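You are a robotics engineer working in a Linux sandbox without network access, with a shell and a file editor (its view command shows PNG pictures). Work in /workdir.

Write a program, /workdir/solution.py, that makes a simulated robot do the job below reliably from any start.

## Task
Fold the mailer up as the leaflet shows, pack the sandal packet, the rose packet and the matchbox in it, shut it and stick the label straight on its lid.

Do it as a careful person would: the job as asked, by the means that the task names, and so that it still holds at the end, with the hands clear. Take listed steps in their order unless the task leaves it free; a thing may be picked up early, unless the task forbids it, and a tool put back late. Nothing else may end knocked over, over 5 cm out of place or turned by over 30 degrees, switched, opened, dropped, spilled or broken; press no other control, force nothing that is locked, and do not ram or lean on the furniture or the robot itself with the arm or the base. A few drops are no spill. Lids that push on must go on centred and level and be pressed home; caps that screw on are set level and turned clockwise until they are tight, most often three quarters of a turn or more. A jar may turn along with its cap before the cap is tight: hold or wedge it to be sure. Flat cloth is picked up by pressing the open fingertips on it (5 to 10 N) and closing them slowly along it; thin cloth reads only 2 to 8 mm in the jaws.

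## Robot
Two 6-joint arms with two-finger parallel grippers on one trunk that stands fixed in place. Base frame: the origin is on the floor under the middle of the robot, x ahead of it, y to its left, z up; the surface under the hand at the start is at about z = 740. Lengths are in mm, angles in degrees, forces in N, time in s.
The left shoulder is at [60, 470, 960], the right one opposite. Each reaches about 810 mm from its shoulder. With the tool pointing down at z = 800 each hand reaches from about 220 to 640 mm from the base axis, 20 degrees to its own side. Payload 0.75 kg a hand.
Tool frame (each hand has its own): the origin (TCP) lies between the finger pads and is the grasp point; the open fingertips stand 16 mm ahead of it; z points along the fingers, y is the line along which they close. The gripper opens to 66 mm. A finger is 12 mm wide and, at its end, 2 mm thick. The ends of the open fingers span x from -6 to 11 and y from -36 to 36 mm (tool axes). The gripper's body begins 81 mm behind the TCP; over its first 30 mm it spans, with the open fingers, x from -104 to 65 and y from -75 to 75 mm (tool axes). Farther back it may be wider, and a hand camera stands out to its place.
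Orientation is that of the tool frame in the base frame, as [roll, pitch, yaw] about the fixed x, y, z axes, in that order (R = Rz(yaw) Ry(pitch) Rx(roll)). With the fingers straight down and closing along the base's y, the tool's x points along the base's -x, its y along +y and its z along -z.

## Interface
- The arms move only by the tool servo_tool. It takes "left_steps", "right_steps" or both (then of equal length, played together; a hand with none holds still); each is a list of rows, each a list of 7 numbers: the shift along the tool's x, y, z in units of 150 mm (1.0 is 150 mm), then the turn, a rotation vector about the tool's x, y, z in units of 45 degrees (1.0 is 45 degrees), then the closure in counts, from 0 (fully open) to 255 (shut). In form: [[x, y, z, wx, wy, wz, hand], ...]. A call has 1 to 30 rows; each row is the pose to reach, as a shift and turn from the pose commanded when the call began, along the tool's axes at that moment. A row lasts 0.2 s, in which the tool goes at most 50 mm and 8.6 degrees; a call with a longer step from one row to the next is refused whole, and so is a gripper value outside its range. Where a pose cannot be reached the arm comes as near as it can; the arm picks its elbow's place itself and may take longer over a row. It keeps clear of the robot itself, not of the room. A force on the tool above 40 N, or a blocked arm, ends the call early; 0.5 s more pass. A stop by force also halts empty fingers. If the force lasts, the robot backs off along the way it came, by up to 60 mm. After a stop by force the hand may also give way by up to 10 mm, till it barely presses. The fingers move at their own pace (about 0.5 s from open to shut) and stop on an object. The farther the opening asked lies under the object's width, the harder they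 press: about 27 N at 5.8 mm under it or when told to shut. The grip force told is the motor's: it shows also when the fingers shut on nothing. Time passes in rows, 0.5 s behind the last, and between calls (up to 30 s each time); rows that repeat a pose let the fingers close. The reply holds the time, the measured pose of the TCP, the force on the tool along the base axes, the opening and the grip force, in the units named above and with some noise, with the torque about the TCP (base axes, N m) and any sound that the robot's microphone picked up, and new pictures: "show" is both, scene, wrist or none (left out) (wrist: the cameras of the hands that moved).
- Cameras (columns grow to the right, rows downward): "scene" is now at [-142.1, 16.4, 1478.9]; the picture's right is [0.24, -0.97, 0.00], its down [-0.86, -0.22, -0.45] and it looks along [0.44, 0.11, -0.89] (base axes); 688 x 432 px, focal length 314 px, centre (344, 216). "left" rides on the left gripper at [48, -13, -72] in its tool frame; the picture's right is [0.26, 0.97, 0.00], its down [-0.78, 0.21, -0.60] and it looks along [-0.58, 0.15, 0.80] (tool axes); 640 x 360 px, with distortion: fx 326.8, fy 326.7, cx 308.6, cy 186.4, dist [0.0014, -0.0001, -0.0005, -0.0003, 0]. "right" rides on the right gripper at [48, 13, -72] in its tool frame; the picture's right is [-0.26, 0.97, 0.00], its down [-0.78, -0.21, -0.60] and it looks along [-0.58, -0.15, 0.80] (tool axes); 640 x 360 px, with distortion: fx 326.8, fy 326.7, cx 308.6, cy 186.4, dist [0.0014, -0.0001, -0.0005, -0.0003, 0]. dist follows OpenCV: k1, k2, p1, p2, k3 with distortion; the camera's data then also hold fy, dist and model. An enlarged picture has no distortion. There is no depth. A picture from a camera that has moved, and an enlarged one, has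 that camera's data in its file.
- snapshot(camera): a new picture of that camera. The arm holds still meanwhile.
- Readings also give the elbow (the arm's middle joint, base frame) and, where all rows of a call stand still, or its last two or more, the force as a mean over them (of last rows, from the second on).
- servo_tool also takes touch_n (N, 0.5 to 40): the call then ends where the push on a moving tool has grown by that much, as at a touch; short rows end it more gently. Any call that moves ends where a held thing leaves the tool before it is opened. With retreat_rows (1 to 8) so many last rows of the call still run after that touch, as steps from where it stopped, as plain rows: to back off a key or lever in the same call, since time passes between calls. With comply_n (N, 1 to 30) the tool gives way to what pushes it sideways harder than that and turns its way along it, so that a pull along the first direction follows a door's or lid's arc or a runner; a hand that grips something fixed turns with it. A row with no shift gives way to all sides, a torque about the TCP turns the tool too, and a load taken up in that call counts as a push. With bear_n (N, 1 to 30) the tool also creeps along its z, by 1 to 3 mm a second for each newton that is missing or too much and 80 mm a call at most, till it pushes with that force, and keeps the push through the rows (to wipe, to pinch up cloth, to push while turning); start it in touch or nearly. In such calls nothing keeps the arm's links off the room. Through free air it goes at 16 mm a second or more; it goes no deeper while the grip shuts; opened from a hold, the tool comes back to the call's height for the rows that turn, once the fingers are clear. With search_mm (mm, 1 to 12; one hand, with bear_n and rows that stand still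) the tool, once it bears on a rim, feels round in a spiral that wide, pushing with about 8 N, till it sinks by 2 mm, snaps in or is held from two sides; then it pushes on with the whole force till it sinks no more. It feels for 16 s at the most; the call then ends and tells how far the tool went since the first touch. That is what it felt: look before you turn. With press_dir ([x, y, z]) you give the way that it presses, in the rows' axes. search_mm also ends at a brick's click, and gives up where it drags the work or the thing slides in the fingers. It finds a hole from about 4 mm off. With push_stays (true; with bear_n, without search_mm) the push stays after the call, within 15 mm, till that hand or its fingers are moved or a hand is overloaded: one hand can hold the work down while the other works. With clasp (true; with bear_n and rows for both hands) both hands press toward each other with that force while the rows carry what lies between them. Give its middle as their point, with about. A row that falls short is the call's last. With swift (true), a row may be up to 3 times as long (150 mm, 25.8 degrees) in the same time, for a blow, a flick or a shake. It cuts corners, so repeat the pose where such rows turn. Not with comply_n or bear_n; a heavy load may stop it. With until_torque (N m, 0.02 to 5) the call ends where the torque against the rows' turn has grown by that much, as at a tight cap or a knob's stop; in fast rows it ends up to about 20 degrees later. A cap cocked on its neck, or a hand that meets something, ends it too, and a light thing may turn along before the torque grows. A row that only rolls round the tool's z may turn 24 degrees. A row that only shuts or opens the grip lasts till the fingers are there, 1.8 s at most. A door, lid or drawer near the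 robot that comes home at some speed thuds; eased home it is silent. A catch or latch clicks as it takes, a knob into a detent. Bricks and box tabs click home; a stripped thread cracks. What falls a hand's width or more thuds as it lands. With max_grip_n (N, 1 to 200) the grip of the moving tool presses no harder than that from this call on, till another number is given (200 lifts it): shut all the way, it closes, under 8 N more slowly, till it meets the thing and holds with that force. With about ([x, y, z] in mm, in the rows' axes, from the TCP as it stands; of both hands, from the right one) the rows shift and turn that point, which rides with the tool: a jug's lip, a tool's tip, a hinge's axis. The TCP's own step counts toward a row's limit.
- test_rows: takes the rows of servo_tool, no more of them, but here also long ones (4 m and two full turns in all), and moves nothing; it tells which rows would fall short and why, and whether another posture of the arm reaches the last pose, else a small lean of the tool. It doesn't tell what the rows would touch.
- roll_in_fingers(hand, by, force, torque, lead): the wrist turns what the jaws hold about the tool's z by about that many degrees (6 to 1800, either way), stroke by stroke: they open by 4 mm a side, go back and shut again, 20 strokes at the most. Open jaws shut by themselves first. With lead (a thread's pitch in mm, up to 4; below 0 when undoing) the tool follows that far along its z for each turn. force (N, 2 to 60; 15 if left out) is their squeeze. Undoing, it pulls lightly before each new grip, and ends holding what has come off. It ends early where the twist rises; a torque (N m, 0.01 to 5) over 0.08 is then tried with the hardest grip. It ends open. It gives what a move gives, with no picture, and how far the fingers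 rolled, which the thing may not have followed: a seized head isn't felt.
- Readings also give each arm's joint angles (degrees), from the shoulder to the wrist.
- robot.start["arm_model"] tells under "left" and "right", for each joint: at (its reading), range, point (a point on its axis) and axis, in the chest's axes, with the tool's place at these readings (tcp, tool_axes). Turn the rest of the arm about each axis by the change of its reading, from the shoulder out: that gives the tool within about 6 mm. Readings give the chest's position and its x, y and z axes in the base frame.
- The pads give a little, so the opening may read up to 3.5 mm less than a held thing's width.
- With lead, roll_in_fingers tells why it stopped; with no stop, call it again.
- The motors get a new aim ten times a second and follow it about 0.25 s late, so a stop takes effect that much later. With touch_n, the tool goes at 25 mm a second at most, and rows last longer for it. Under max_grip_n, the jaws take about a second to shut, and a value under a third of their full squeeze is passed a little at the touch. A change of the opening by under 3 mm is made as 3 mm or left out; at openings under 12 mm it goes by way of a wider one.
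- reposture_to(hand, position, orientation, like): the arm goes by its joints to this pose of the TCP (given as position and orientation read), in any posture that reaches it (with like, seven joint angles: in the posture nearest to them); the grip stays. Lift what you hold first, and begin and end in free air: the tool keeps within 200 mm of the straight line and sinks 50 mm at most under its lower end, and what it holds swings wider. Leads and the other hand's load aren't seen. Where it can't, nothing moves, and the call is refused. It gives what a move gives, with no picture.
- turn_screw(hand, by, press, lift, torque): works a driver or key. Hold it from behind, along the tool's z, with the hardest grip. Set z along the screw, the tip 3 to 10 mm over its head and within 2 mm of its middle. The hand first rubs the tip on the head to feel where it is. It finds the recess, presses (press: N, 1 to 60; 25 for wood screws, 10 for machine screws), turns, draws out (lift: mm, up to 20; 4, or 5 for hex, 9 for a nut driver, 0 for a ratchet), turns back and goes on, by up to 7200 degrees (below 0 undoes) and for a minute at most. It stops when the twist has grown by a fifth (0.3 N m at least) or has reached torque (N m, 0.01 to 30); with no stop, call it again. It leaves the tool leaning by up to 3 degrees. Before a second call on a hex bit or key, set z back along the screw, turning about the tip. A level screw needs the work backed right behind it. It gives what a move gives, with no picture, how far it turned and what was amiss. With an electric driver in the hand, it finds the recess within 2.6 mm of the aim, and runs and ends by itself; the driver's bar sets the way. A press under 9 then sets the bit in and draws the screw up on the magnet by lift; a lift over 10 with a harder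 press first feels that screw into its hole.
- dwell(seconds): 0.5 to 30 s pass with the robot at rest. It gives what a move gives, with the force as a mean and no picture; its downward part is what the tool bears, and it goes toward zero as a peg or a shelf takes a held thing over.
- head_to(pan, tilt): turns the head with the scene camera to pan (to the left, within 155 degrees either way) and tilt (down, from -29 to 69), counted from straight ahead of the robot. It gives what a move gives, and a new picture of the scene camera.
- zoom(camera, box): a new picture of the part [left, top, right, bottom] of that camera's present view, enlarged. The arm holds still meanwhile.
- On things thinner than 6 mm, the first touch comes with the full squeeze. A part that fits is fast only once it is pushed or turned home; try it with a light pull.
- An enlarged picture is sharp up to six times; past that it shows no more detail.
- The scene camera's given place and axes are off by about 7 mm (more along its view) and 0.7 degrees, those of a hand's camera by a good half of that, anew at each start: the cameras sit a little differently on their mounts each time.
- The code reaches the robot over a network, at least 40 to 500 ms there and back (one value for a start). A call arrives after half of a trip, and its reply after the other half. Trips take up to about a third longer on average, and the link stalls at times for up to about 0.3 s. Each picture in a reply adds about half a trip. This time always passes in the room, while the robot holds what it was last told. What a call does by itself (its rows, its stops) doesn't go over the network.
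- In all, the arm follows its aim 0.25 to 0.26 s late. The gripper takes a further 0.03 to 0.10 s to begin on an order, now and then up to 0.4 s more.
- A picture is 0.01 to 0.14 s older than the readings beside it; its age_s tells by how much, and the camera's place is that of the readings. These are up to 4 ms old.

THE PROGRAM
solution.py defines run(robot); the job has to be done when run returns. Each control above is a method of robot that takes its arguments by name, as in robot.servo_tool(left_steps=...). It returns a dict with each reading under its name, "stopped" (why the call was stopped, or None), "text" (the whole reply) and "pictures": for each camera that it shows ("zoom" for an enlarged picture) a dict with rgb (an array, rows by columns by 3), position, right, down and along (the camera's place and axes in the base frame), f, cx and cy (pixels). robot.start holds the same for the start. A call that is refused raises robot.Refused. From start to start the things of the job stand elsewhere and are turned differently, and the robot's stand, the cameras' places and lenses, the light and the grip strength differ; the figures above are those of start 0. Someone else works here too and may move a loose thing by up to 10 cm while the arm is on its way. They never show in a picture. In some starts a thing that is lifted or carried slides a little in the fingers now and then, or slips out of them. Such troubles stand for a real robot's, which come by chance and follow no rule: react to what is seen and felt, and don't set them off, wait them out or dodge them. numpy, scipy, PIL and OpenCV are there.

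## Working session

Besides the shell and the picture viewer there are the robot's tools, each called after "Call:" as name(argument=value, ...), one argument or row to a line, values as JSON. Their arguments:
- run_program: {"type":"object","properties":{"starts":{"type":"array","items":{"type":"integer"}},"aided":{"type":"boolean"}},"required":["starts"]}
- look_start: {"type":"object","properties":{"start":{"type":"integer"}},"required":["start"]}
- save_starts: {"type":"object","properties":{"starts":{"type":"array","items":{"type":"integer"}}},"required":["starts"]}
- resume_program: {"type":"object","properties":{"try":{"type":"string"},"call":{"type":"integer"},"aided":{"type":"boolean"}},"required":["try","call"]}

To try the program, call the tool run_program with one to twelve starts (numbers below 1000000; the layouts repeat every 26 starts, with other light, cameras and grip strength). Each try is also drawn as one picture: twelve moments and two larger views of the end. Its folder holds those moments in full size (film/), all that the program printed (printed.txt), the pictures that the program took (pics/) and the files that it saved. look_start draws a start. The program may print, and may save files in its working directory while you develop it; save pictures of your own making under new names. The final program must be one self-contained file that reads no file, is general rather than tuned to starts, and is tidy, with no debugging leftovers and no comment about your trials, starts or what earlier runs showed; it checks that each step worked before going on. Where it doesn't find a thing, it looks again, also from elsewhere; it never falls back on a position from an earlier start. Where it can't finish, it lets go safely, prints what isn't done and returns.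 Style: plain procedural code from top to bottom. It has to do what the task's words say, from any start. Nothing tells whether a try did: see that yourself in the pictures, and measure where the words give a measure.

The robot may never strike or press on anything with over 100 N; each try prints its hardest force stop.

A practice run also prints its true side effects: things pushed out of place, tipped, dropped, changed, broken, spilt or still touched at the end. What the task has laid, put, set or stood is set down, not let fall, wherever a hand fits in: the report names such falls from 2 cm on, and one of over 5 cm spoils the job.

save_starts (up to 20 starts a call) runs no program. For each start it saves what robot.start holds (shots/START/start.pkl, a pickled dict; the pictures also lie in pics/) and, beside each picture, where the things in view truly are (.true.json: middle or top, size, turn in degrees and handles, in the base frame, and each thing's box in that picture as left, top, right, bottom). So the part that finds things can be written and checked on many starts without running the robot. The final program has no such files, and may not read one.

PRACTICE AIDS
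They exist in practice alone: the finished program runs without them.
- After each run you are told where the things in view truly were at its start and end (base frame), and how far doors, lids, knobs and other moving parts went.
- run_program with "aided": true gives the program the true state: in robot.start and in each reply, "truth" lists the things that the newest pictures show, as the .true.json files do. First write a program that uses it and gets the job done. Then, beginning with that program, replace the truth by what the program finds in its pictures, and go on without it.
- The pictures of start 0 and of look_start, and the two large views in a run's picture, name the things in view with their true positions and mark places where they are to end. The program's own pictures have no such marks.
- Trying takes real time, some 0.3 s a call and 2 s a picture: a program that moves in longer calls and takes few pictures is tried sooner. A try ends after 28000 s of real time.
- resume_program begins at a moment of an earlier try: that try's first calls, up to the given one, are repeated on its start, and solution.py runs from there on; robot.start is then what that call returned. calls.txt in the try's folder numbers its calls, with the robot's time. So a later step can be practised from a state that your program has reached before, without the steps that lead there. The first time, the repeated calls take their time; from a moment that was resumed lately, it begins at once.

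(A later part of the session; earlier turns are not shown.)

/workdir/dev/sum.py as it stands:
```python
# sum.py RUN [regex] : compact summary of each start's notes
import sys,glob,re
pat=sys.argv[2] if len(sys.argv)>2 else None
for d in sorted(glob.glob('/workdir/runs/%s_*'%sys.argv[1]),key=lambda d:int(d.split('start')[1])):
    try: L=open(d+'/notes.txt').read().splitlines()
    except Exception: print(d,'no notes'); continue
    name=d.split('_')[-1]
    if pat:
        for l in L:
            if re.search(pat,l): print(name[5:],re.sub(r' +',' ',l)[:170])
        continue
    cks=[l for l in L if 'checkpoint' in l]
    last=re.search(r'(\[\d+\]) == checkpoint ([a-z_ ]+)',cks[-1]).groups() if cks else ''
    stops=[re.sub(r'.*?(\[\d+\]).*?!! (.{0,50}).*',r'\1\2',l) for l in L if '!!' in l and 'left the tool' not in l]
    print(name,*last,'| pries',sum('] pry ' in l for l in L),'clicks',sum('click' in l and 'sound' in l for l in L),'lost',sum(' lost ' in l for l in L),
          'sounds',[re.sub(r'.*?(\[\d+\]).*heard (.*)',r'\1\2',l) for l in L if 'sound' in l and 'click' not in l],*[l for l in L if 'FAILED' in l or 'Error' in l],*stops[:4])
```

Call:
run_program(
  starts=[0,2,3,9,10,12,14,15],
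  aided=true,
)

```text
start 0: the program ran to its end; ended at 684 s after 244 calls; force stops 0; side effects: none; picture: runs/072_start0/film.png
truly, at the start (base frame, mm): mailer middle [388.0, -16.0, 741.0], turned -81.0 degrees; sandal packet middle [306.0, -178.0, 752.0], turned 137.0 degrees; mailer inside top [392.0, -15.0, 742.0], turned -81.0 degrees; rose packet middle [537.0, -114.0, 753.0], turned -162.0 degrees; matchbox middle [643.0, -188.0, 748.0], turned 65.0 degrees; label middle [423.0, 334.0, 815.0], turned -70.0 degrees; green pot middle [330.0, -310.0, 762.0], turned -90.0 degrees; mailer right inner wall middle [413.0, -176.0, 741.0], turned to 0.0 degrees (shut 90.0, open 0.0); mailer left outer wall middle [371.0, 93.0, 741.0], turned to -0.0 degrees (shut 90.0, open 0.0); mailer left wall top middle [367.0, 119.0, 741.0], turned to -0.0 degrees (shut 90.0, open 0.0); mailer left front ear middle [299.0, 77.0, 741.0], turned to -0.0 degrees (shut 90.0, open 0.0); mailer right wall top middle [409.0, -150.0, 741.0], turned to 0.0 degrees (shut 90.0, open 0.0); mailer left inner wall middle [363.0, 144.0, 741.0], turned to -0.0 degrees (shut 90.0, open 0.0); mailer right front ear middle [332.0, -131.0, 741.0], turned to -0.0 degrees (shut 90.0, open 0.0); mailer right outer wall middle [405.0, -124.0, 741.0], turned to 0.0 degrees (shut 90.0, open 0.0); mailer left back ear middle [444.0, 100.0, 741.0], turned to 0.0 degrees (shut 90.0, open 0.0)
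truly, at the end (base frame, mm): mailer middle [371.0, -14.0, 741.0], turned -90.0 degrees; sandal packet middle [536.0, -228.0, 751.0], turned 149.0 degrees; mailer inside top [375.0, -14.0, 742.0], turned -90.0 degrees; rose packet middle [625.0, -259.0, 751.0], turned 90.0 degrees; matchbox middle [643.0, -188.0, 748.0], turned 65.0 degrees; label middle [423.0, 334.0, 815.0], turned -70.0 degrees; purple pot middle [330.0, -386.0, 762.0], turned -90.0 degrees; red pot middle [330.0, -462.0, 762.0], turned -90.0 degrees; green pot middle [330.0, -310.0, 762.0], turned -90.0 degrees; yellow pot middle [330.0, -538.0, 762.0], turned -90.0 degrees; label feeder middle [464.0, 348.0, 777.0], turned -70.0 degrees; short divider middle [515.0, -381.0, 761.0], turned 0.0 degrees; short divider middle [515.0, -345.0, 761.0], turned 0.0 degrees; long divider middle [515.0, -309.0, 761.0], turned 0.0 degrees; gift box middle [515.0, -540.0, 777.0], turned -90.0 degrees; mailer right inner wall middle [371.0, -176.0, 741.0], turned to 0.9 degrees (shut 90.0, open 0.0)
truly, parts that move: mailer right inner wall turns from 90 (shut) to 0 (open) degrees: 0 at the start, 0 to 1 on the way, 0.9 at the end; mailer left outer wall turns from 90 (shut) to 0 (open) degrees: -0 at the start, -0.6 to 8.1 on the way, 8.1 at the end; mailer left wall top turns from 90 (shut) to 0 (open) degrees: -0 at the start, -0.5 to 12.3 on the way, -0.5 at the end; mailer left front ear turns from 90 (shut) to 0 (open) degrees: -0 at the start, -0 to 139.2 on the way, 82.4 at the end; mailer right wall top turns from 90 (shut) to 0 (open) degrees: 0 at the start, 0 to 1.3 on the way, 0.1 at the end; mailer left inner wall turns from 90 (shut) to 0 (open) degrees: -0 at the start, -0 to 57.3 on the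 way, 57.3 at the end; mailer right front ear turns from 90 (shut) to 0 (open) degrees: -0 at the start, -1.5 to 135.2 on the way, 79.8 at the end; mailer right outer wall turns from 90 (shut) to 0 (open) degrees: 0 at the start, -0.6 to 2.2 on the way, 0 at the end
FAILED the left side does not stand

start 2: the program ran to its end; ended at 697 s after 257 calls; force stops 0; side effects: none; picture: runs/072_start2/film.png
truly, at the start (base frame, mm): mailer middle [366.0, -54.0, 741.0], turned -87.0 degrees; sandal packet middle [540.0, -158.0, 753.0], turned -65.0 degrees; mailer inside top [370.0, -53.0, 742.0], turned -87.0 degrees; rose packet middle [653.0, -235.0, 751.0], turned -170.0 degrees; matchbox middle [364.0, -218.0, 750.0], turned -77.0 degrees; label middle [405.0, 278.0, 815.0], turned -60.0 degrees; mailer left outer wall middle [359.0, 56.0, 741.0], turned to -0.0 degrees (shut 90.0, open 0.0); mailer left wall top middle [358.0, 82.0, 741.0], turned to -0.0 degrees (shut 90.0, open 0.0); mailer left inner wall middle [356.0, 108.0, 741.0], turned to -0.0 degrees (shut 90.0, open 0.0); mailer left front ear middle [286.0, 47.0, 741.0], turned to -0.0 degrees (shut 90.0, open 0.0); mailer left back ear middle [433.0, 56.0, 741.0], turned to 0.0 degrees (shut 90.0, open 0.0); mailer front wall middle [292.0, -58.0, 741.0], turned to -0.0 degrees (shut 90.0, open 0.0); mailer back wall middle [441.0, -49.0, 741.0], turned to -0.0 degrees (shut 90.0, open 0.0); mailer left lid wing middle [511.0, 50.0, 741.0], turned to 0.0 degrees (shut 90.0, open 0.0); mailer right front ear middle [299.0, -163.0, 741.0], turned to -0.0 degrees (shut 90.0, open 0.0); mailer right outer wall middle [373.0, -163.0, 741.0], turned to -0.0 degrees (shut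 90.0, open 0.0)
truly, at the end (base frame, mm): mailer middle [365.0, -30.0, 741.0], turned -88.0 degrees; sandal packet middle [573.0, -276.0, 751.0], turned -60.0 degrees; mailer inside top [369.0, -30.0, 742.0], turned -88.0 degrees; rose packet middle [653.0, -235.0, 751.0], turned -170.0 degrees; matchbox middle [529.0, -216.0, 748.0], turned 119.0 degrees; label middle [405.0, 278.0, 815.0], turned -60.0 degrees; purple pot middle [330.0, -436.0, 762.0], turned -90.0 degrees; green pot middle [330.0, -360.0, 762.0], turned -90.0 degrees; red pot middle [330.0, -512.0, 762.0], turned -90.0 degrees; label feeder middle [442.0, 300.0, 777.0], turned -60.0 degrees; yellow pot middle [330.0, -588.0, 762.0], turned -90.0 degrees; short divider middle [515.0, -395.0, 761.0], turned 0.0 degrees; short divider middle [515.0, -431.0, 761.0], turned 0.0 degrees; mailer right inner wall middle [370.0, -176.0, 771.0], turned to 59.7 degrees (shut 90.0, open 0.0); long divider middle [515.0, -359.0, 761.0], turned 0.0 degrees; mailer right wall top middle [370.0, -165.0, 749.0], turned to -0.1 degrees (shut 90.0, open 0.0)
truly, parts that move: mailer left outer wall turns from 90 (shut) to 0 (open) degrees: -0 at the start, -0.6 to 92.3 on the way, 50.3 at the end; mailer left wall top turns from 90 (shut) to 0 (open) degrees: -0 at the start, -0 to 11.4 on the way, 1.3 at the end; mailer left inner wall turns from 90 (shut) to 0 (open) degrees: -0 at the start, -0 to 22.3 on the way, 9.4 at the end; mailer left front ear turns from 90 (shut) to 0 (open) degrees: -0 at the start, -0.1 to 140.2 on the way, 82.9 at the end; mailer left back ear turns from 90 (shut) to 0 (open) degrees: 0 at the start, 0 to 145.9 on the way, 86.2 at the end; mailer front wall turns from 90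 (shut) to 0 (open) degrees: -0 at the start, -6.6 to 133.7 on the way, 73.4 at the end; mailer back wall turns from 90 (shut) to 0 (open) degrees: -0 at the start, -0 to 101.3 on the way, 61.1 at the end; mailer left lid wing turns from 90 (shut) to 0 (open) degrees: 0 at the start, 0 to 0.1 on the way, 0.1 at the end
FAILED the right side does not stand

start 3: the program ran to its end; ended at 953 s after 374 calls; force stops 0; side effects: none; picture: runs/072_start3/film.png
truly, at the start (base frame, mm): mailer middle [392.0, 21.0, 741.0], turned -67.0 degrees; sandal packet middle [364.0, -253.0, 751.0], turned 87.0 degrees; mailer inside top [396.0, 23.0, 742.0], turned -67.0 degrees; rose packet middle [384.0, -176.0, 751.0], turned 101.0 degrees; matchbox middle [561.0, -167.0, 748.0], turned -162.0 degrees; label middle [497.0, 280.0, 815.0], turned -115.0 degrees; green pot middle [280.0, -310.0, 762.0], turned -90.0 degrees; long divider middle [465.0, -309.0, 761.0], turned 0.0 degrees; mailer right front ear middle [366.0, -104.0, 741.0], turned to -0.0 degrees (shut 90.0, open 0.0); mailer left front ear middle [284.0, 89.0, 741.0], turned to -0.0 degrees (shut 90.0, open 0.0); short divider middle [465.0, -345.0, 761.0], turned 0.0 degrees; mailer right inner wall middle [456.0, -128.0, 741.0], turned to 0.0 degrees (shut 90.0, open 0.0); mailer left wall top middle [339.0, 147.0, 741.0], turned to -0.0 degrees (shut 90.0, open 0.0); mailer left outer wall middle [349.0, 122.0, 741.0], turned to -0.0 degrees (shut 90.0, open 0.0); mailer right wall top middle [446.0, -104.0, 741.0], turned to 0.0 degrees (shut 90.0, open 0.0); mailer left inner wall middle [329.0, 170.0, 741.0], turned to -0.0 degrees (shut 90.0, open 0.0)
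truly, at the end (base frame, mm): mailer middle [365.0, -8.0, 741.0], turned -90.0 degrees; sandal packet middle [606.0, -269.0, 751.0], turned -60.0 degrees; mailer inside top [369.0, -8.0, 742.0], turned -90.0 degrees; rose packet middle [500.0, -241.0, 751.0], turned -60.0 degrees; matchbox middle [561.0, -167.0, 748.0], turned -162.0 degrees; label middle [497.0, 280.0, 815.0], turned -115.0 degrees; purple pot middle [280.0, -386.0, 762.0], turned -90.0 degrees; red pot middle [280.0, -462.0, 762.0], turned -90.0 degrees; green pot middle [280.0, -310.0, 762.0], turned -90.0 degrees; yellow pot middle [280.0, -538.0, 762.0], turned -90.0 degrees; short divider middle [465.0, -381.0, 761.0], turned 0.0 degrees; short divider middle [465.0, -345.0, 761.0], turned 0.0 degrees; long divider middle [465.0, -309.0, 761.0], turned 0.0 degrees; gift box middle [465.0, -540.0, 777.0], turned -90.0 degrees; brass burner middle [345.0, -660.0, 768.0], turned -90.0 degrees; mailer right lid wing middle [417.0, -103.0, 841.0], turned to -0.1 degrees (shut 90.0, open 0.0)
truly, parts that move: mailer right front ear turns from 90 (shut) to 0 (open) degrees: -0 at the start, -1.5 to 139.2 on the way, 89.4 at the end; mailer left front ear turns from 90 (shut) to 0 (open) degrees: -0 at the start, -0.1 to 140.1 on the way, 89.4 at the end; mailer right inner wall turns from 90 (shut) to 0 (open) degrees: 0 at the start, 0 to 99.4 on the way, 89.9 at the end; mailer left wall top turns from 90 (shut) to 0 (open) degrees: -0 at the start, -0 to 90.2 on the way, 87.7 at the end; mailer left outer wall turns from 90 (shut) to 0 (open) degrees: -0 at the start, -0.6 to 95.9 on the way, 89.4 at the end; mailer right wall top turns from 90 (shut) to 0 (open) degrees: 0 at the start, 0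 to 90.2 on the way, 89.2 at the end; mailer left inner wall turns from 90 (shut) to 0 (open) degrees: -0 at the start, -0 to 101.2 on the way, 91.4 at the end; mailer left back ear turns from 90 (shut) to 0 (open) degrees: 0 at the start, 0 to 149.8 on the way, 89.4 at the end
FAILED the sandal packet is not packed

start 9: the program ran to its end; ended at 1280 s after 469 calls; force stops 0; side effects: none; picture: runs/072_start9/film.png
truly, at the start (base frame, mm): mailer middle [399.0, 142.0, 741.0], turned -82.0 degrees; sandal packet middle [310.0, -178.0, 751.0], turned -123.0 degrees; mailer inside top [403.0, 143.0, 742.0], turned -82.0 degrees; rose packet middle [558.0, -181.0, 751.0], turned -111.0 degrees; matchbox middle [427.0, -143.0, 748.0], turned -55.0 degrees; label middle [577.0, 327.0, 815.0], turned -78.0 degrees; mailer left outer wall middle [384.0, 251.0, 741.0], turned to -0.0 degrees (shut 90.0, open 0.0); green pot middle [330.0, -260.0, 762.0], turned -90.0 degrees; mailer left front ear middle [312.0, 237.0, 741.0], turned to -0.0 degrees (shut 90.0, open 0.0); mailer left wall top middle [381.0, 277.0, 741.0], turned to -0.0 degrees (shut 90.0, open 0.0); mailer left inner wall middle [377.0, 303.0, 741.0], turned to 0.0 degrees (shut 90.0, open 0.0); mailer front wall middle [325.0, 132.0, 741.0], turned to 0.0 degrees (shut 90.0, open 0.0); mailer left back ear middle [458.0, 256.0, 741.0], turned to 0.0 degrees (shut 90.0, open 0.0); mailer right inner wall middle [420.0, -18.0, 741.0], turned to 0.0 degrees (shut 90.0, open 0.0); mailer back wall middle [473.0, 152.0, 741.0], turned to -0.0 degrees (shut 90.0, open 0.0); mailer right front ear middle [340.0, 28.0, 741.0], turned to -0.0 degrees (shut 90.0, open 0.0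)
truly, at the end (base frame, mm): mailer middle [434.0, -24.0, 741.0], turned -37.0 degrees; sandal packet middle [394.0, 11.0, 753.0], turned -44.0 degrees; rose packet middle [476.0, -45.0, 753.0], turned -30.0 degrees; matchbox middle [433.0, -20.0, 750.0], turned -36.0 degrees; label middle [455.0, -21.0, 814.0], turned -36.0 degrees; red pot middle [330.0, -412.0, 762.0], turned -90.0 degrees; yellow pot middle [330.0, -488.0, 762.0], turned -90.0 degrees; purple pot middle [330.0, -336.0, 762.0], turned -90.0 degrees; green pot middle [330.0, -260.0, 762.0], turned -90.0 degrees; brass burner middle [395.0, -610.0, 768.0], turned -90.0 degrees; gift box middle [515.0, -490.0, 777.0], turned -90.0 degrees; short divider middle [515.0, -331.0, 761.0], turned 0.0 degrees; short divider middle [515.0, -295.0, 761.0], turned 0.0 degrees; long divider middle [515.0, -259.0, 761.0], turned 0.0 degrees; mailer tuck flap middle [403.0, -64.0, 836.0], turned to 62.0 degrees (shut 90.0, open 0.0); label feeder middle [619.0, 336.0, 777.0], turned -78.0 degrees
truly, parts that move: mailer left outer wall turns from 90 (shut) to 0 (open) degrees: -0 at the start, -0.7 to 93.7 on the way, 89.4 at the end; mailer left front ear turns from 90 (shut) to 0 (open) degrees: -0 at the start, -0.2 to 140.9 on the way, 89.4 at the end; mailer left wall top turns from 90 (shut) to 0 (open) degrees: -0 at the start, -0 to 87.1 on the way, 87.1 at the end; mailer left inner wall turns from 90 (shut) to 0 (open) degrees: 0 at the start, 0 to 101.7 on the way, 92 at the end; mailer front wall turns from 90 (shut) to 0 (open) degrees: 0 at the start, -6.7 to 135.9 on the way, 90.7 at the end; mailer left back ear turns from 90 (shut) to 0 (open) degrees: 0 at the start, 0 to 147.5 on the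 way, 89.4 at the end; mailer right inner wall turns from 90 (shut) to 0 (open) degrees: 0 at the start, 0 to 101.7 on the way, 90.9 at the end; mailer back wall turns from 90 (shut) to 0 (open) degrees: -0 at the start, -0 to 101.9 on the way, 91.6 at the end
FAILED the label was not found

start 10: the program ran to its end; ended at 664 s after 260 calls; force stops 0; side effects: order front is still touched; picture: runs/072_start10/film.png
truly, at the start (base frame, mm): mailer middle [299.0, -30.0, 741.0], turned -98.0 degrees; sandal packet middle [283.0, -205.0, 753.0], turned -24.0 degrees; mailer inside top [303.0, -31.0, 742.0], turned -98.0 degrees; rose packet middle [452.0, -231.0, 751.0], turned -25.0 degrees; matchbox middle [447.0, -134.0, 750.0], turned -178.0 degrees; label middle [328.0, 343.0, 815.0], turned -84.0 degrees; mailer left outer wall middle [315.0, 79.0, 741.0], turned to -0.0 degrees (shut 90.0, open 0.0); mailer left back ear middle [387.0, 63.0, 741.0], turned to 0.0 degrees (shut 90.0, open 0.0); mailer left wall top middle [319.0, 105.0, 741.0], turned to -0.0 degrees (shut 90.0, open 0.0); mailer left inner wall middle [323.0, 130.0, 741.0], turned to -0.0 degrees (shut 90.0, open 0.0); mailer left front ear middle [242.0, 85.0, 741.0], turned to -0.0 degrees (shut 90.0, open 0.0); mailer back wall middle [373.0, -41.0, 741.0], turned to -0.0 degrees (shut 90.0, open 0.0); mailer left lid wing middle [462.0, 41.0, 741.0], turned to 0.0 degrees (shut 90.0, open 0.0); mailer front wall middle [225.0, -19.0, 741.0], turned to -0.0 degrees (shut 90.0, open 0.0); mailer lid middle [446.0, -52.0, 741.0], turned to -0.0 degrees (shut 90.0, open 0.0); mailer tuck flap middle [516.0, -63.0, 741.0], turned to 0.0 degrees (shut 90.0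, open 0.0)
truly, at the end (base frame, mm): mailer middle [353.0, -9.0, 741.0], turned -95.0 degrees; sandal packet middle [622.0, -279.0, 751.0], turned -61.0 degrees; mailer inside top [357.0, -10.0, 742.0], turned -95.0 degrees; rose packet middle [452.0, -231.0, 751.0], turned -25.0 degrees; matchbox middle [547.0, -249.0, 748.0], turned 119.0 degrees; label middle [328.0, 343.0, 815.0], turned -84.0 degrees; mailer front wall middle [300.0, -5.0, 765.0], turned to 86.0 degrees (shut 90.0, open 0.0); mailer left back ear middle [399.0, 72.0, 770.0], turned to 86.3 degrees (shut 90.0, open 0.0); mailer right front ear middle [315.0, -92.0, 765.0], turned to 83.6 degrees (shut 90.0, open 0.0); mailer left wall top middle [363.0, 116.0, 772.0], turned to 1.3 degrees (shut 90.0, open 0.0); mailer left inner wall middle [365.0, 134.0, 791.0], turned to 8.1 degrees (shut 90.0, open 0.0); mailer left outer wall middle [361.0, 95.0, 756.0], turned to 37.9 degrees (shut 90.0, open 0.0); mailer left lid wing middle [450.0, 78.0, 833.0], turned to -1.5 degrees (shut 90.0, open 0.0); mailer left front ear middle [329.0, 80.0, 765.0], turned to 80.8 degrees (shut 90.0, open 0.0); mailer right outer wall middle [344.0, -110.0, 759.0], turned to 49.6 degrees (shut 90.0, open 0.0); mailer right wall top middle [343.0, -127.0, 779.0], turned to 1.3 degrees (shut 90.0, open 0.0)
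truly, parts that move: mailer left outer wall turns from 90 (shut) to 0 (open) degrees: -0 at the start, -0.6 to 93.9 on the way, 37.9 at the end; mailer left back ear turns from 90 (shut) to 0 (open) degrees: 0 at the start, 0 to 145.8 on the way, 86.3 at the end; mailer left wall top turns from 90 (shut) to 0 (open) degrees: -0 at the start, -0 to 12 on the way, 1.3 at the end; mailer left inner wall turns from 90 (shut) to 0 (open) degrees: -0 at the start, -0.1 to 21.1 on the way, 8.1 at the end; mailer left front ear turns from 90 (shut) to 0 (open) degrees: -0 at the start, -0.1 to 142 on the way, 80.8 at the end; mailer back wall turns from 90 (shut) to 0 (open) degrees: -0 at the start, -0 to 100.5 on the way, 68.4 at the end; mailer left lid wing turns from 90 (shut) to 0 (open) degrees: 0 at the start, -1.5 to 0 on the way, -1.5 at the end; mailer front wall turns from 90 (shut) to 0 (open) degrees: -0 at the start, -6.3 to 134.5 on the way, 86 at the end
FAILED the back wall could not be stood upright

start 12: the program ran to its end; ended at 1289 s after 455 calls; force stops 1, the hardest at 43 N; side effects: none; picture: runs/072_start12/film.png
truly, at the start (base frame, mm): mailer middle [312.0, 28.0, 741.0], turned -87.0 degrees; sandal packet middle [412.0, -249.0, 751.0], turned 112.0 degrees; mailer inside top [316.0, 28.0, 742.0], turned -87.0 degrees; rose packet middle [581.0, -121.0, 751.0], turned -92.0 degrees; matchbox middle [523.0, -226.0, 748.0], turned 5.0 degrees; label middle [427.0, 208.0, 815.0], turned -62.0 degrees; mailer right inner wall middle [320.0, -133.0, 741.0], turned to 0.0 degrees (shut 90.0, open 0.0); mailer right wall top middle [318.0, -108.0, 741.0], turned to -0.0 degrees (shut 90.0, open 0.0); mailer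 right back ear middle [390.0, -74.0, 741.0], turned to 0.0 degrees (shut 90.0, open 0.0); mailer right outer wall middle [317.0, -82.0, 741.0], turned to -0.0 degrees (shut 90.0, open 0.0); mailer left outer wall middle [308.0, 138.0, 741.0], turned to -0.0 degrees (shut 90.0, open 0.0); mailer left back ear middle [381.0, 137.0, 741.0], turned to 0.0 degrees (shut 90.0, open 0.0); mailer back wall middle [387.0, 32.0, 741.0], turned to -0.0 degrees (shut 90.0, open 0.0); mailer left wall top middle [306.0, 164.0, 741.0], turned to -0.0 degrees (shut 90.0, open 0.0); mailer right lid wing middle [467.0, -60.0, 741.0], turned to 0.0 degrees (shut 90.0, open 0.0); mailer left inner wall middle [305.0, 190.0, 741.0], turned to 0.0 degrees (shut 90.0, open 0.0)
truly, at the end (base frame, mm): mailer middle [404.0, -43.0, 741.0], turned -79.0 degrees; sandal packet middle [404.0, 13.0, 753.0], turned 95.0 degrees; rose packet middle [417.0, -88.0, 753.0], turned -79.0 degrees; matchbox middle [399.0, -36.0, 750.0], turned 100.0 degrees; label middle [422.0, -60.0, 815.0], turned -79.0 degrees; purple pot middle [280.0, -436.0, 762.0], turned -90.0 degrees; green pot middle [280.0, -360.0, 762.0], turned -90.0 degrees; red pot middle [280.0, -512.0, 762.0], turned -90.0 degrees; yellow pot middle [280.0, -588.0, 762.0], turned -90.0 degrees; short divider middle [465.0, -395.0, 761.0], turned 0.0 degrees; short divider middle [465.0, -431.0, 761.0], turned 0.0 degrees; long divider middle [465.0, -359.0, 761.0], turned 0.0 degrees; label feeder middle [465.0, 228.0, 777.0], turned -62.0 degrees; gift box middle [465.0, -590.0, 777.0], turned -90.0 degrees; mailer right lid wing middle [416.0, -119.0, 804.0], turned to 93.2 degrees (shut 90.0, open 0.0); mailer right wall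 top middle [420.0, -125.0, 789.0], turned to 87.5 degrees (shut 90.0, open 0.0)
truly, parts that move: mailer right inner wall turns from 90 (shut) to 0 (open) degrees: 0 at the start, 0 to 100.3 on the way, 91.6 at the end; mailer right wall top turns from 90 (shut) to 0 (open) degrees: -0 at the start, -0 to 89.4 on the way, 87.5 at the end; mailer right back ear turns from 90 (shut) to 0 (open) degrees: 0 at the start, 0 to 147.5 on the way, 89.4 at the end; mailer right outer wall turns from 90 (shut) to 0 (open) degrees: -0 at the start, -0.6 to 94 on the way, 89.4 at the end; mailer left outer wall turns from 90 (shut) to 0 (open) degrees: -0 at the start, -0.7 to 92.7 on the way, 89.4 at the end; mailer left back ear turns from 90 (shut) to 0 (open) degrees: 0 at the start, 0 to 147.1 on the way, 89.4 at the end; mailer back wall turns from 90 (shut) to 0 (open) degrees: -0 at the start, -0 to 101.4 on the way, 91.2 at the end; mailer left wall top turns from 90 (shut) to 0 (open) degrees: -0 at the start, -0 to 88.5 on the way, 88.5 at the end
FAILED the label was not found

start 14: the program ran to its end; ended at 1159 s after 428 calls; force stops 0; side effects: none; picture: runs/072_start14/film.png
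truly, at the start (base frame, mm): mailer middle [415.0, 103.0, 741.0], turned -64.0 degrees; sandal packet middle [559.0, -76.0, 751.0], turned -147.0 degrees; mailer inside top [418.0, 105.0, 742.0], turned -64.0 degrees; rose packet middle [451.0, -138.0, 751.0], turned 48.0 degrees; matchbox middle [628.0, -171.0, 748.0], turned -71.0 degrees; label middle [472.0, 377.0, 815.0], turned -85.0 degrees; green pot middle [380.0, -260.0, 762.0], turned -90.0 degrees; mailer right front ear middle [394.0, -24.0, 741.0], turned to -0.0 degrees (shut 90.0, open 0.0); mailer left outer wall middle [367.0, 202.0, 741.0], turned to -0.0 degrees (shut 90.0, open 0.0); mailer left wall top middle [356.0, 226.0, 741.0], turned to -0.0 degrees (shut 90.0, open 0.0); mailer left inner wall middle [345.0, 249.0, 741.0], turned to -0.0 degrees (shut 90.0, open 0.0); mailer left front ear middle [303.0, 166.0, 741.0], turned to -0.0 degrees (shut 90.0, open 0.0); mailer left back ear middle [435.0, 230.0, 741.0], turned to 0.0 degrees (shut 90.0, open 0.0); mailer right inner wall middle [485.0, -43.0, 741.0], turned to 0.0 degrees (shut 90.0, open 0.0); mailer right wall top middle [474.0, -20.0, 741.0], turned to -0.0 degrees (shut 90.0, open 0.0); mailer right outer wall middle [463.0, 4.0, 741.0], turned to -0.0 degrees (shut 90.0, open 0.0)
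truly, at the end (base frame, mm): label middle [421.0, -29.0, 789.0], turned -114.0 degrees; red pot middle [380.0, -412.0, 762.0], turned -90.0 degrees; purple pot middle [380.0, -336.0, 762.0], turned -90.0 degrees; yellow pot middle [380.0, -488.0, 762.0], turned -90.0 degrees; green pot middle [380.0, -260.0, 762.0], turned -90.0 degrees; label feeder middle [515.0, 381.0, 777.0], turned -85.0 degrees; brass burner middle [445.0, -610.0, 768.0], turned -90.0 degrees; gift box middle [565.0, -490.0, 777.0], turned -90.0 degrees; short divider middle [565.0, -331.0, 761.0], turned 0.0 degrees; short divider middle [565.0, -295.0, 761.0], turned 0.0 degrees; mailer right wall top middle [389.0, -90.0, 789.0], turned to 87.4 degrees (shut 90.0, open 0.0); long divider middle [565.0, -259.0, 761.0], turned 0.0 degrees; mailer right outer wall middle [388.0, -93.0, 765.0], turned to 89.4 degrees (shut 90.0, open 0.0); mailer right lid wing middle [391.0, -85.0, 769.0], turned to 88.7 degrees (shut 90.0, open 0.0)
truly, parts that move: mailer right front ear turns from 90 (shut) to 0 (open) degrees: -0 at the start, -1.5 to 137.9 on the way, 89.4 at the end; mailer left outer wall turns from 90 (shut) to 0 (open) degrees: -0 at the start, -0.6 to 92.9 on the way, 89.4 at the end; mailer left wall top turns from 90 (shut) to 0 (open) degrees: -0 at the start, -0 to 89.9 on the way, 88.4 at the end; mailer left inner wall turns from 90 (shut) to 0 (open) degrees: -0 at the start, -0 to 100.8 on the way, 90.7 at the end; mailer left front ear turns from 90 (shut) to 0 (open) degrees: -0 at the start, -0 to 140.4 on the way, 89.4 at the end; mailer left back ear turns from 90 (shut) to 0 (open) degrees: 0 at the start, 0 to 147.8 on the way, 89.4 at the end; mailer right inner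 wall turns from 90 (shut) to 0 (open) degrees: 0 at the start, 0 to 106.1 on the way, 91.7 at the end; mailer right wall top turns from 90 (shut) to 0 (open) degrees: -0 at the start, -0 to 90.9 on the way, 87.4 at the end
DONE

start 15: the program ran to its end; ended at 587 s after 207 calls; force stops 0; side effects: none; picture: runs/072_start15/film.png
truly, at the start (base frame, mm): mailer middle [345.0, -67.0, 741.0], turned -83.0 degrees; sandal packet middle [293.0, -270.0, 751.0], turned 75.0 degrees; mailer inside top [349.0, -67.0, 742.0], turned -83.0 degrees; rose packet middle [572.0, -287.0, 751.0], turned 156.0 degrees; matchbox middle [617.0, -169.0, 748.0], turned -15.0 degrees; label middle [476.0, 267.0, 815.0], turned -113.0 degrees; mailer right wall top middle [360.0, -203.0, 741.0], turned to -0.0 degrees (shut 90.0, open 0.0); mailer right inner wall middle [363.0, -228.0, 741.0], turned to 0.0 degrees (shut 90.0, open 0.0); mailer right outer wall middle [357.0, -176.0, 741.0], turned to -0.0 degrees (shut 90.0, open 0.0); mailer right front ear middle [284.0, -180.0, 741.0], turned to -0.0 degrees (shut 90.0, open 0.0); mailer right back ear middle [429.0, -164.0, 741.0], turned to 0.0 degrees (shut 90.0, open 0.0); green pot middle [330.0, -360.0, 762.0], turned -90.0 degrees; mailer left wall top middle [329.0, 68.0, 741.0], turned to -0.0 degrees (shut 90.0, open 0.0); mailer left outer wall middle [332.0, 42.0, 741.0], turned to -0.0 degrees (shut 90.0, open 0.0); mailer left inner wall middle [326.0, 94.0, 741.0], turned to 0.0 degrees (shut 90.0, open 0.0); mailer left back ear middle [405.0, 46.0, 741.0], turned to 0.0 degrees (shut 90.0, open 0.0)
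truly, at the end (base frame, mm): mailer middle [364.0, -33.0, 741.0], turned -90.0 degrees; sandal packet middle [518.0, -250.0, 751.0], turned 149.0 degrees; mailer inside top [368.0, -33.0, 742.0], turned -90.0 degrees; rose packet middle [572.0, -287.0, 751.0], turned 156.0 degrees; matchbox middle [617.0, -169.0, 748.0], turned -15.0 degrees; label middle [476.0, 267.0, 815.0], turned -113.0 degrees; purple pot middle [330.0, -436.0, 762.0], turned -90.0 degrees; green pot middle [330.0, -360.0, 762.0], turned -90.0 degrees; red pot middle [330.0, -512.0, 762.0], turned -90.0 degrees; yellow pot middle [330.0, -588.0, 762.0], turned -90.0 degrees; short divider middle [515.0, -431.0, 761.0], turned 0.0 degrees; short divider middle [515.0, -395.0, 761.0], turned 0.0 degrees; long divider middle [515.0, -359.0, 761.0], turned 0.0 degrees; mailer right inner wall middle [364.0, -195.0, 741.0], turned to 0.8 degrees (shut 90.0, open 0.0); label feeder middle [516.0, 250.0, 777.0], turned -113.0 degrees; mailer right wall top middle [364.0, -170.0, 741.0], turned to 0.0 degrees (shut 90.0, open 0.0)
truly, parts that move: mailer right wall top turns from 90 (shut) to 0 (open) degrees: -0 at the start, -0.1 to 1.4 on the way, 0 at the end; mailer right inner wall turns from 90 (shut) to 0 (open) degrees: 0 at the start, 0 to 0.8 on the way, 0.8 at the end; mailer right outer wall turns from 90 (shut) to 0 (open) degrees: -0 at the start, -0.6 to 2.2 on the way, 0 at the end; mailer right front ear turns from 90 (shut) to 0 (open) degrees: -0 at the start, -1.5 to 140.1 on the way, 82.8 at the end; mailer right back ear turns from 90 (shut) to 0 (open) degrees: 0 at the start, 0 to 149.1 on the way, 88.2 at the end; mailer left wall top turns from 90 (shut) to 0 (open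) degrees: -0 at the start, -0.6 to 11.9 on the way, -0.2 at the end; mailer left outer wall turns from 90 (shut) to 0 (open) degrees: -0 at the start, -0.6 to 11.2 on the way, 11.2 at the end; mailer left inner wall turns from 90 (shut) to 0 (open) degrees: 0 at the start, -0.1 to 59.8 on the way, 59.7 at the end
FAILED the left side does not stand
```

View /workdir/runs/072_start14/film.png

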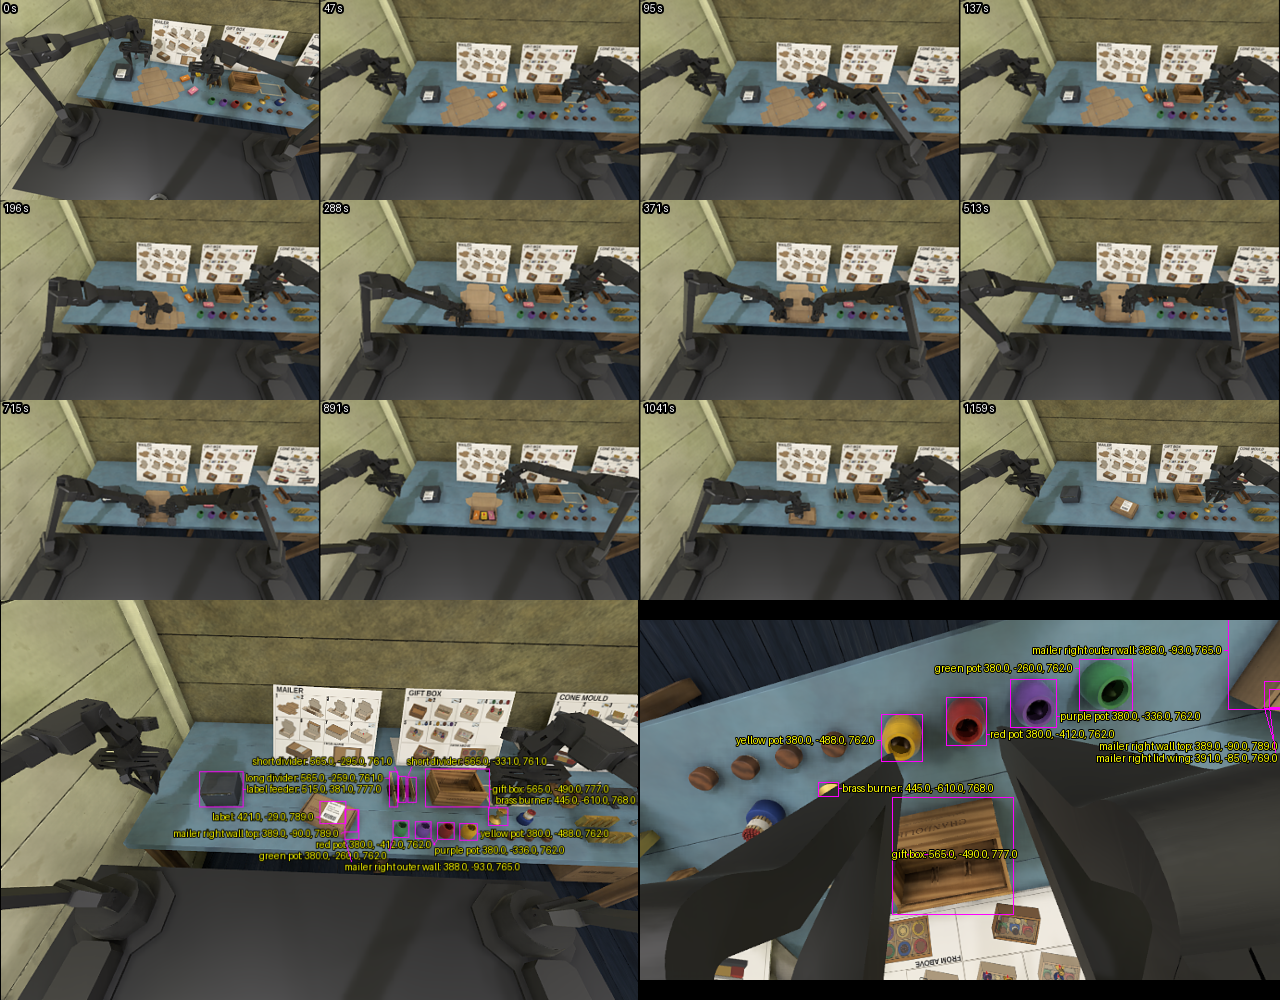

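```bash
cd /workdir && python3 dev/sum.py 072 | cut -c1-200; python3 dev/sum.py 072 'stood|stuck'; for s in 0 2 15; do echo "-- $s"; awk '/after fold_walls/{p=1} p' runs/072_start$s/notes.txt | grep "\] pry \|look" | sed -E 's/ +/ /g; s/look \[[^]]*\] \[[^]]*\]//; s/ERR\[[^]]*\]//; s/front.*back=[^ ]* //' | tr '\n' ';' | cut -c1-700; echo; done
```

```text
start0 [191] after fold_walls  | pries 4 clicks 0 lost 0 sounds [] [244] FAILED the left side does not stand
start2 [204] side up  | pries 5 clicks 0 lost 0 sounds [] [257] FAILED the right side does not stand
start3 [283] after lock_sides  | pries 4 clicks 2 lost 0 sounds [] [374] FAILED the sandal packet is not packed
start9 [432] slid  | pries 5 clicks 2 lost 2 sounds [] [469] FAILED the label was not found
start10 [230] after raise_sides  | pries 5 clicks 0 lost 0 sounds [] [260] FAILED the back wall could not be stood upright
start12 [418] slid  | pries 4 clicks 2 lost 2 sounds [] [455] FAILED the label was not found [395]stopped in row 13 (left hand): the force on the to
start14 [427] after label_mailer  | pries 4 clicks 2 lost 0 sounds []
start15 [154] after fold_walls  | pries 3 clicks 0 lost 0 sounds [] [207] FAILED the left side does not stand
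3 [240] stood -4.0 85.95 0.88 [ 2. -1. -0.6] 43.04
9 [251] stood -4.0 85.44 0.87 [ 2.2 -0.5 -0.5] 43.22
9 [464] stuck [0.25] None {'name': 'label', 'centre': [455.0, -21.0, 814.0], 'size': [60.0, 80.0, 0.0], 'yaw': -36.0, 'tilt': 35, 'foot_top_z': [791.0, 838.0]}
10 [240] stood -4.0 78.12 0.67 [ 2.5 -0. -0.5] 45.38
10 [246] stood -13.38 77.51 0.7 [ 2.1 0.2 -0.4] 41.66
10 [252] stood -14.0 83.55 0.57 [ 1.8 0.2 -0.2] 36.78
10 [258] stood -14.0 84.38 0.59 [ 1.6 -0.1 -0.1] 35.6
10 [260] FAILED the back wall could not be stood upright
12 [222] stood -4.0 84.53 0.91 [ 2.4 0.2 -0.4] 45.8
12 [450] stuck [0.0] None {'name': 'label', 'centre': [422.0, -60.0, 815.0], 'size': [60.0, 80.0, 0.0], 'yaw': -79.0, 'tilt': 35, 'foot_top_z': [792.0, 838.0]}
14 [225] stood -4.0 86.17 0.86 [ 3. -0.6 -0.3] 45.46
14 [427] stuck [1.0] [-5.6 0.2 2.1] {'name': 'label', 'centre': [421.0, -29.0, 789.0], 'size': [60.0, 80.0, 0.0], 'yaw': -114.0, 'tilt': 2, 'foot_top_z': [787.0, 790.0]}
-- 0
[198] pry -1.7 52.5 50.0 49.0 5.6;[204]  lt=1? li=6?;[217]  lo=1? lt=1? li=5?;[230]  lo=1? lt=6? li=18?;[243]  lo=10? lt=17? li=37?;

-- 2
[172] pry -1.71 52.5 50.1 43.2 0.1;[178]  lt=0? li=4?;[185] pry -1.53 52.37 52.0 49.7 4.8;[191]  lt=1? li=7?;[204]  lo=51? lt=1? li=10?;[211] pry -2.13 52.5 52.2 49.7 4.5;[217]  rt=1 ri=6;[230]  ro=1? rt=7? ri=20(30);[243]  ro=10? rt=18(0) ri=38(58);[256]  ro=9? rt=19(0) ri=41(59);

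-- 15
[161] pry -1.55 52.5 51.0 49.9 5.3;[167]  lt=1? li=6?;[180]  lo=2? lt=6? li=19?;[193]  lo=13? lt=18? li=38?;[206]  lo=11? lt=19? li=41?;
```

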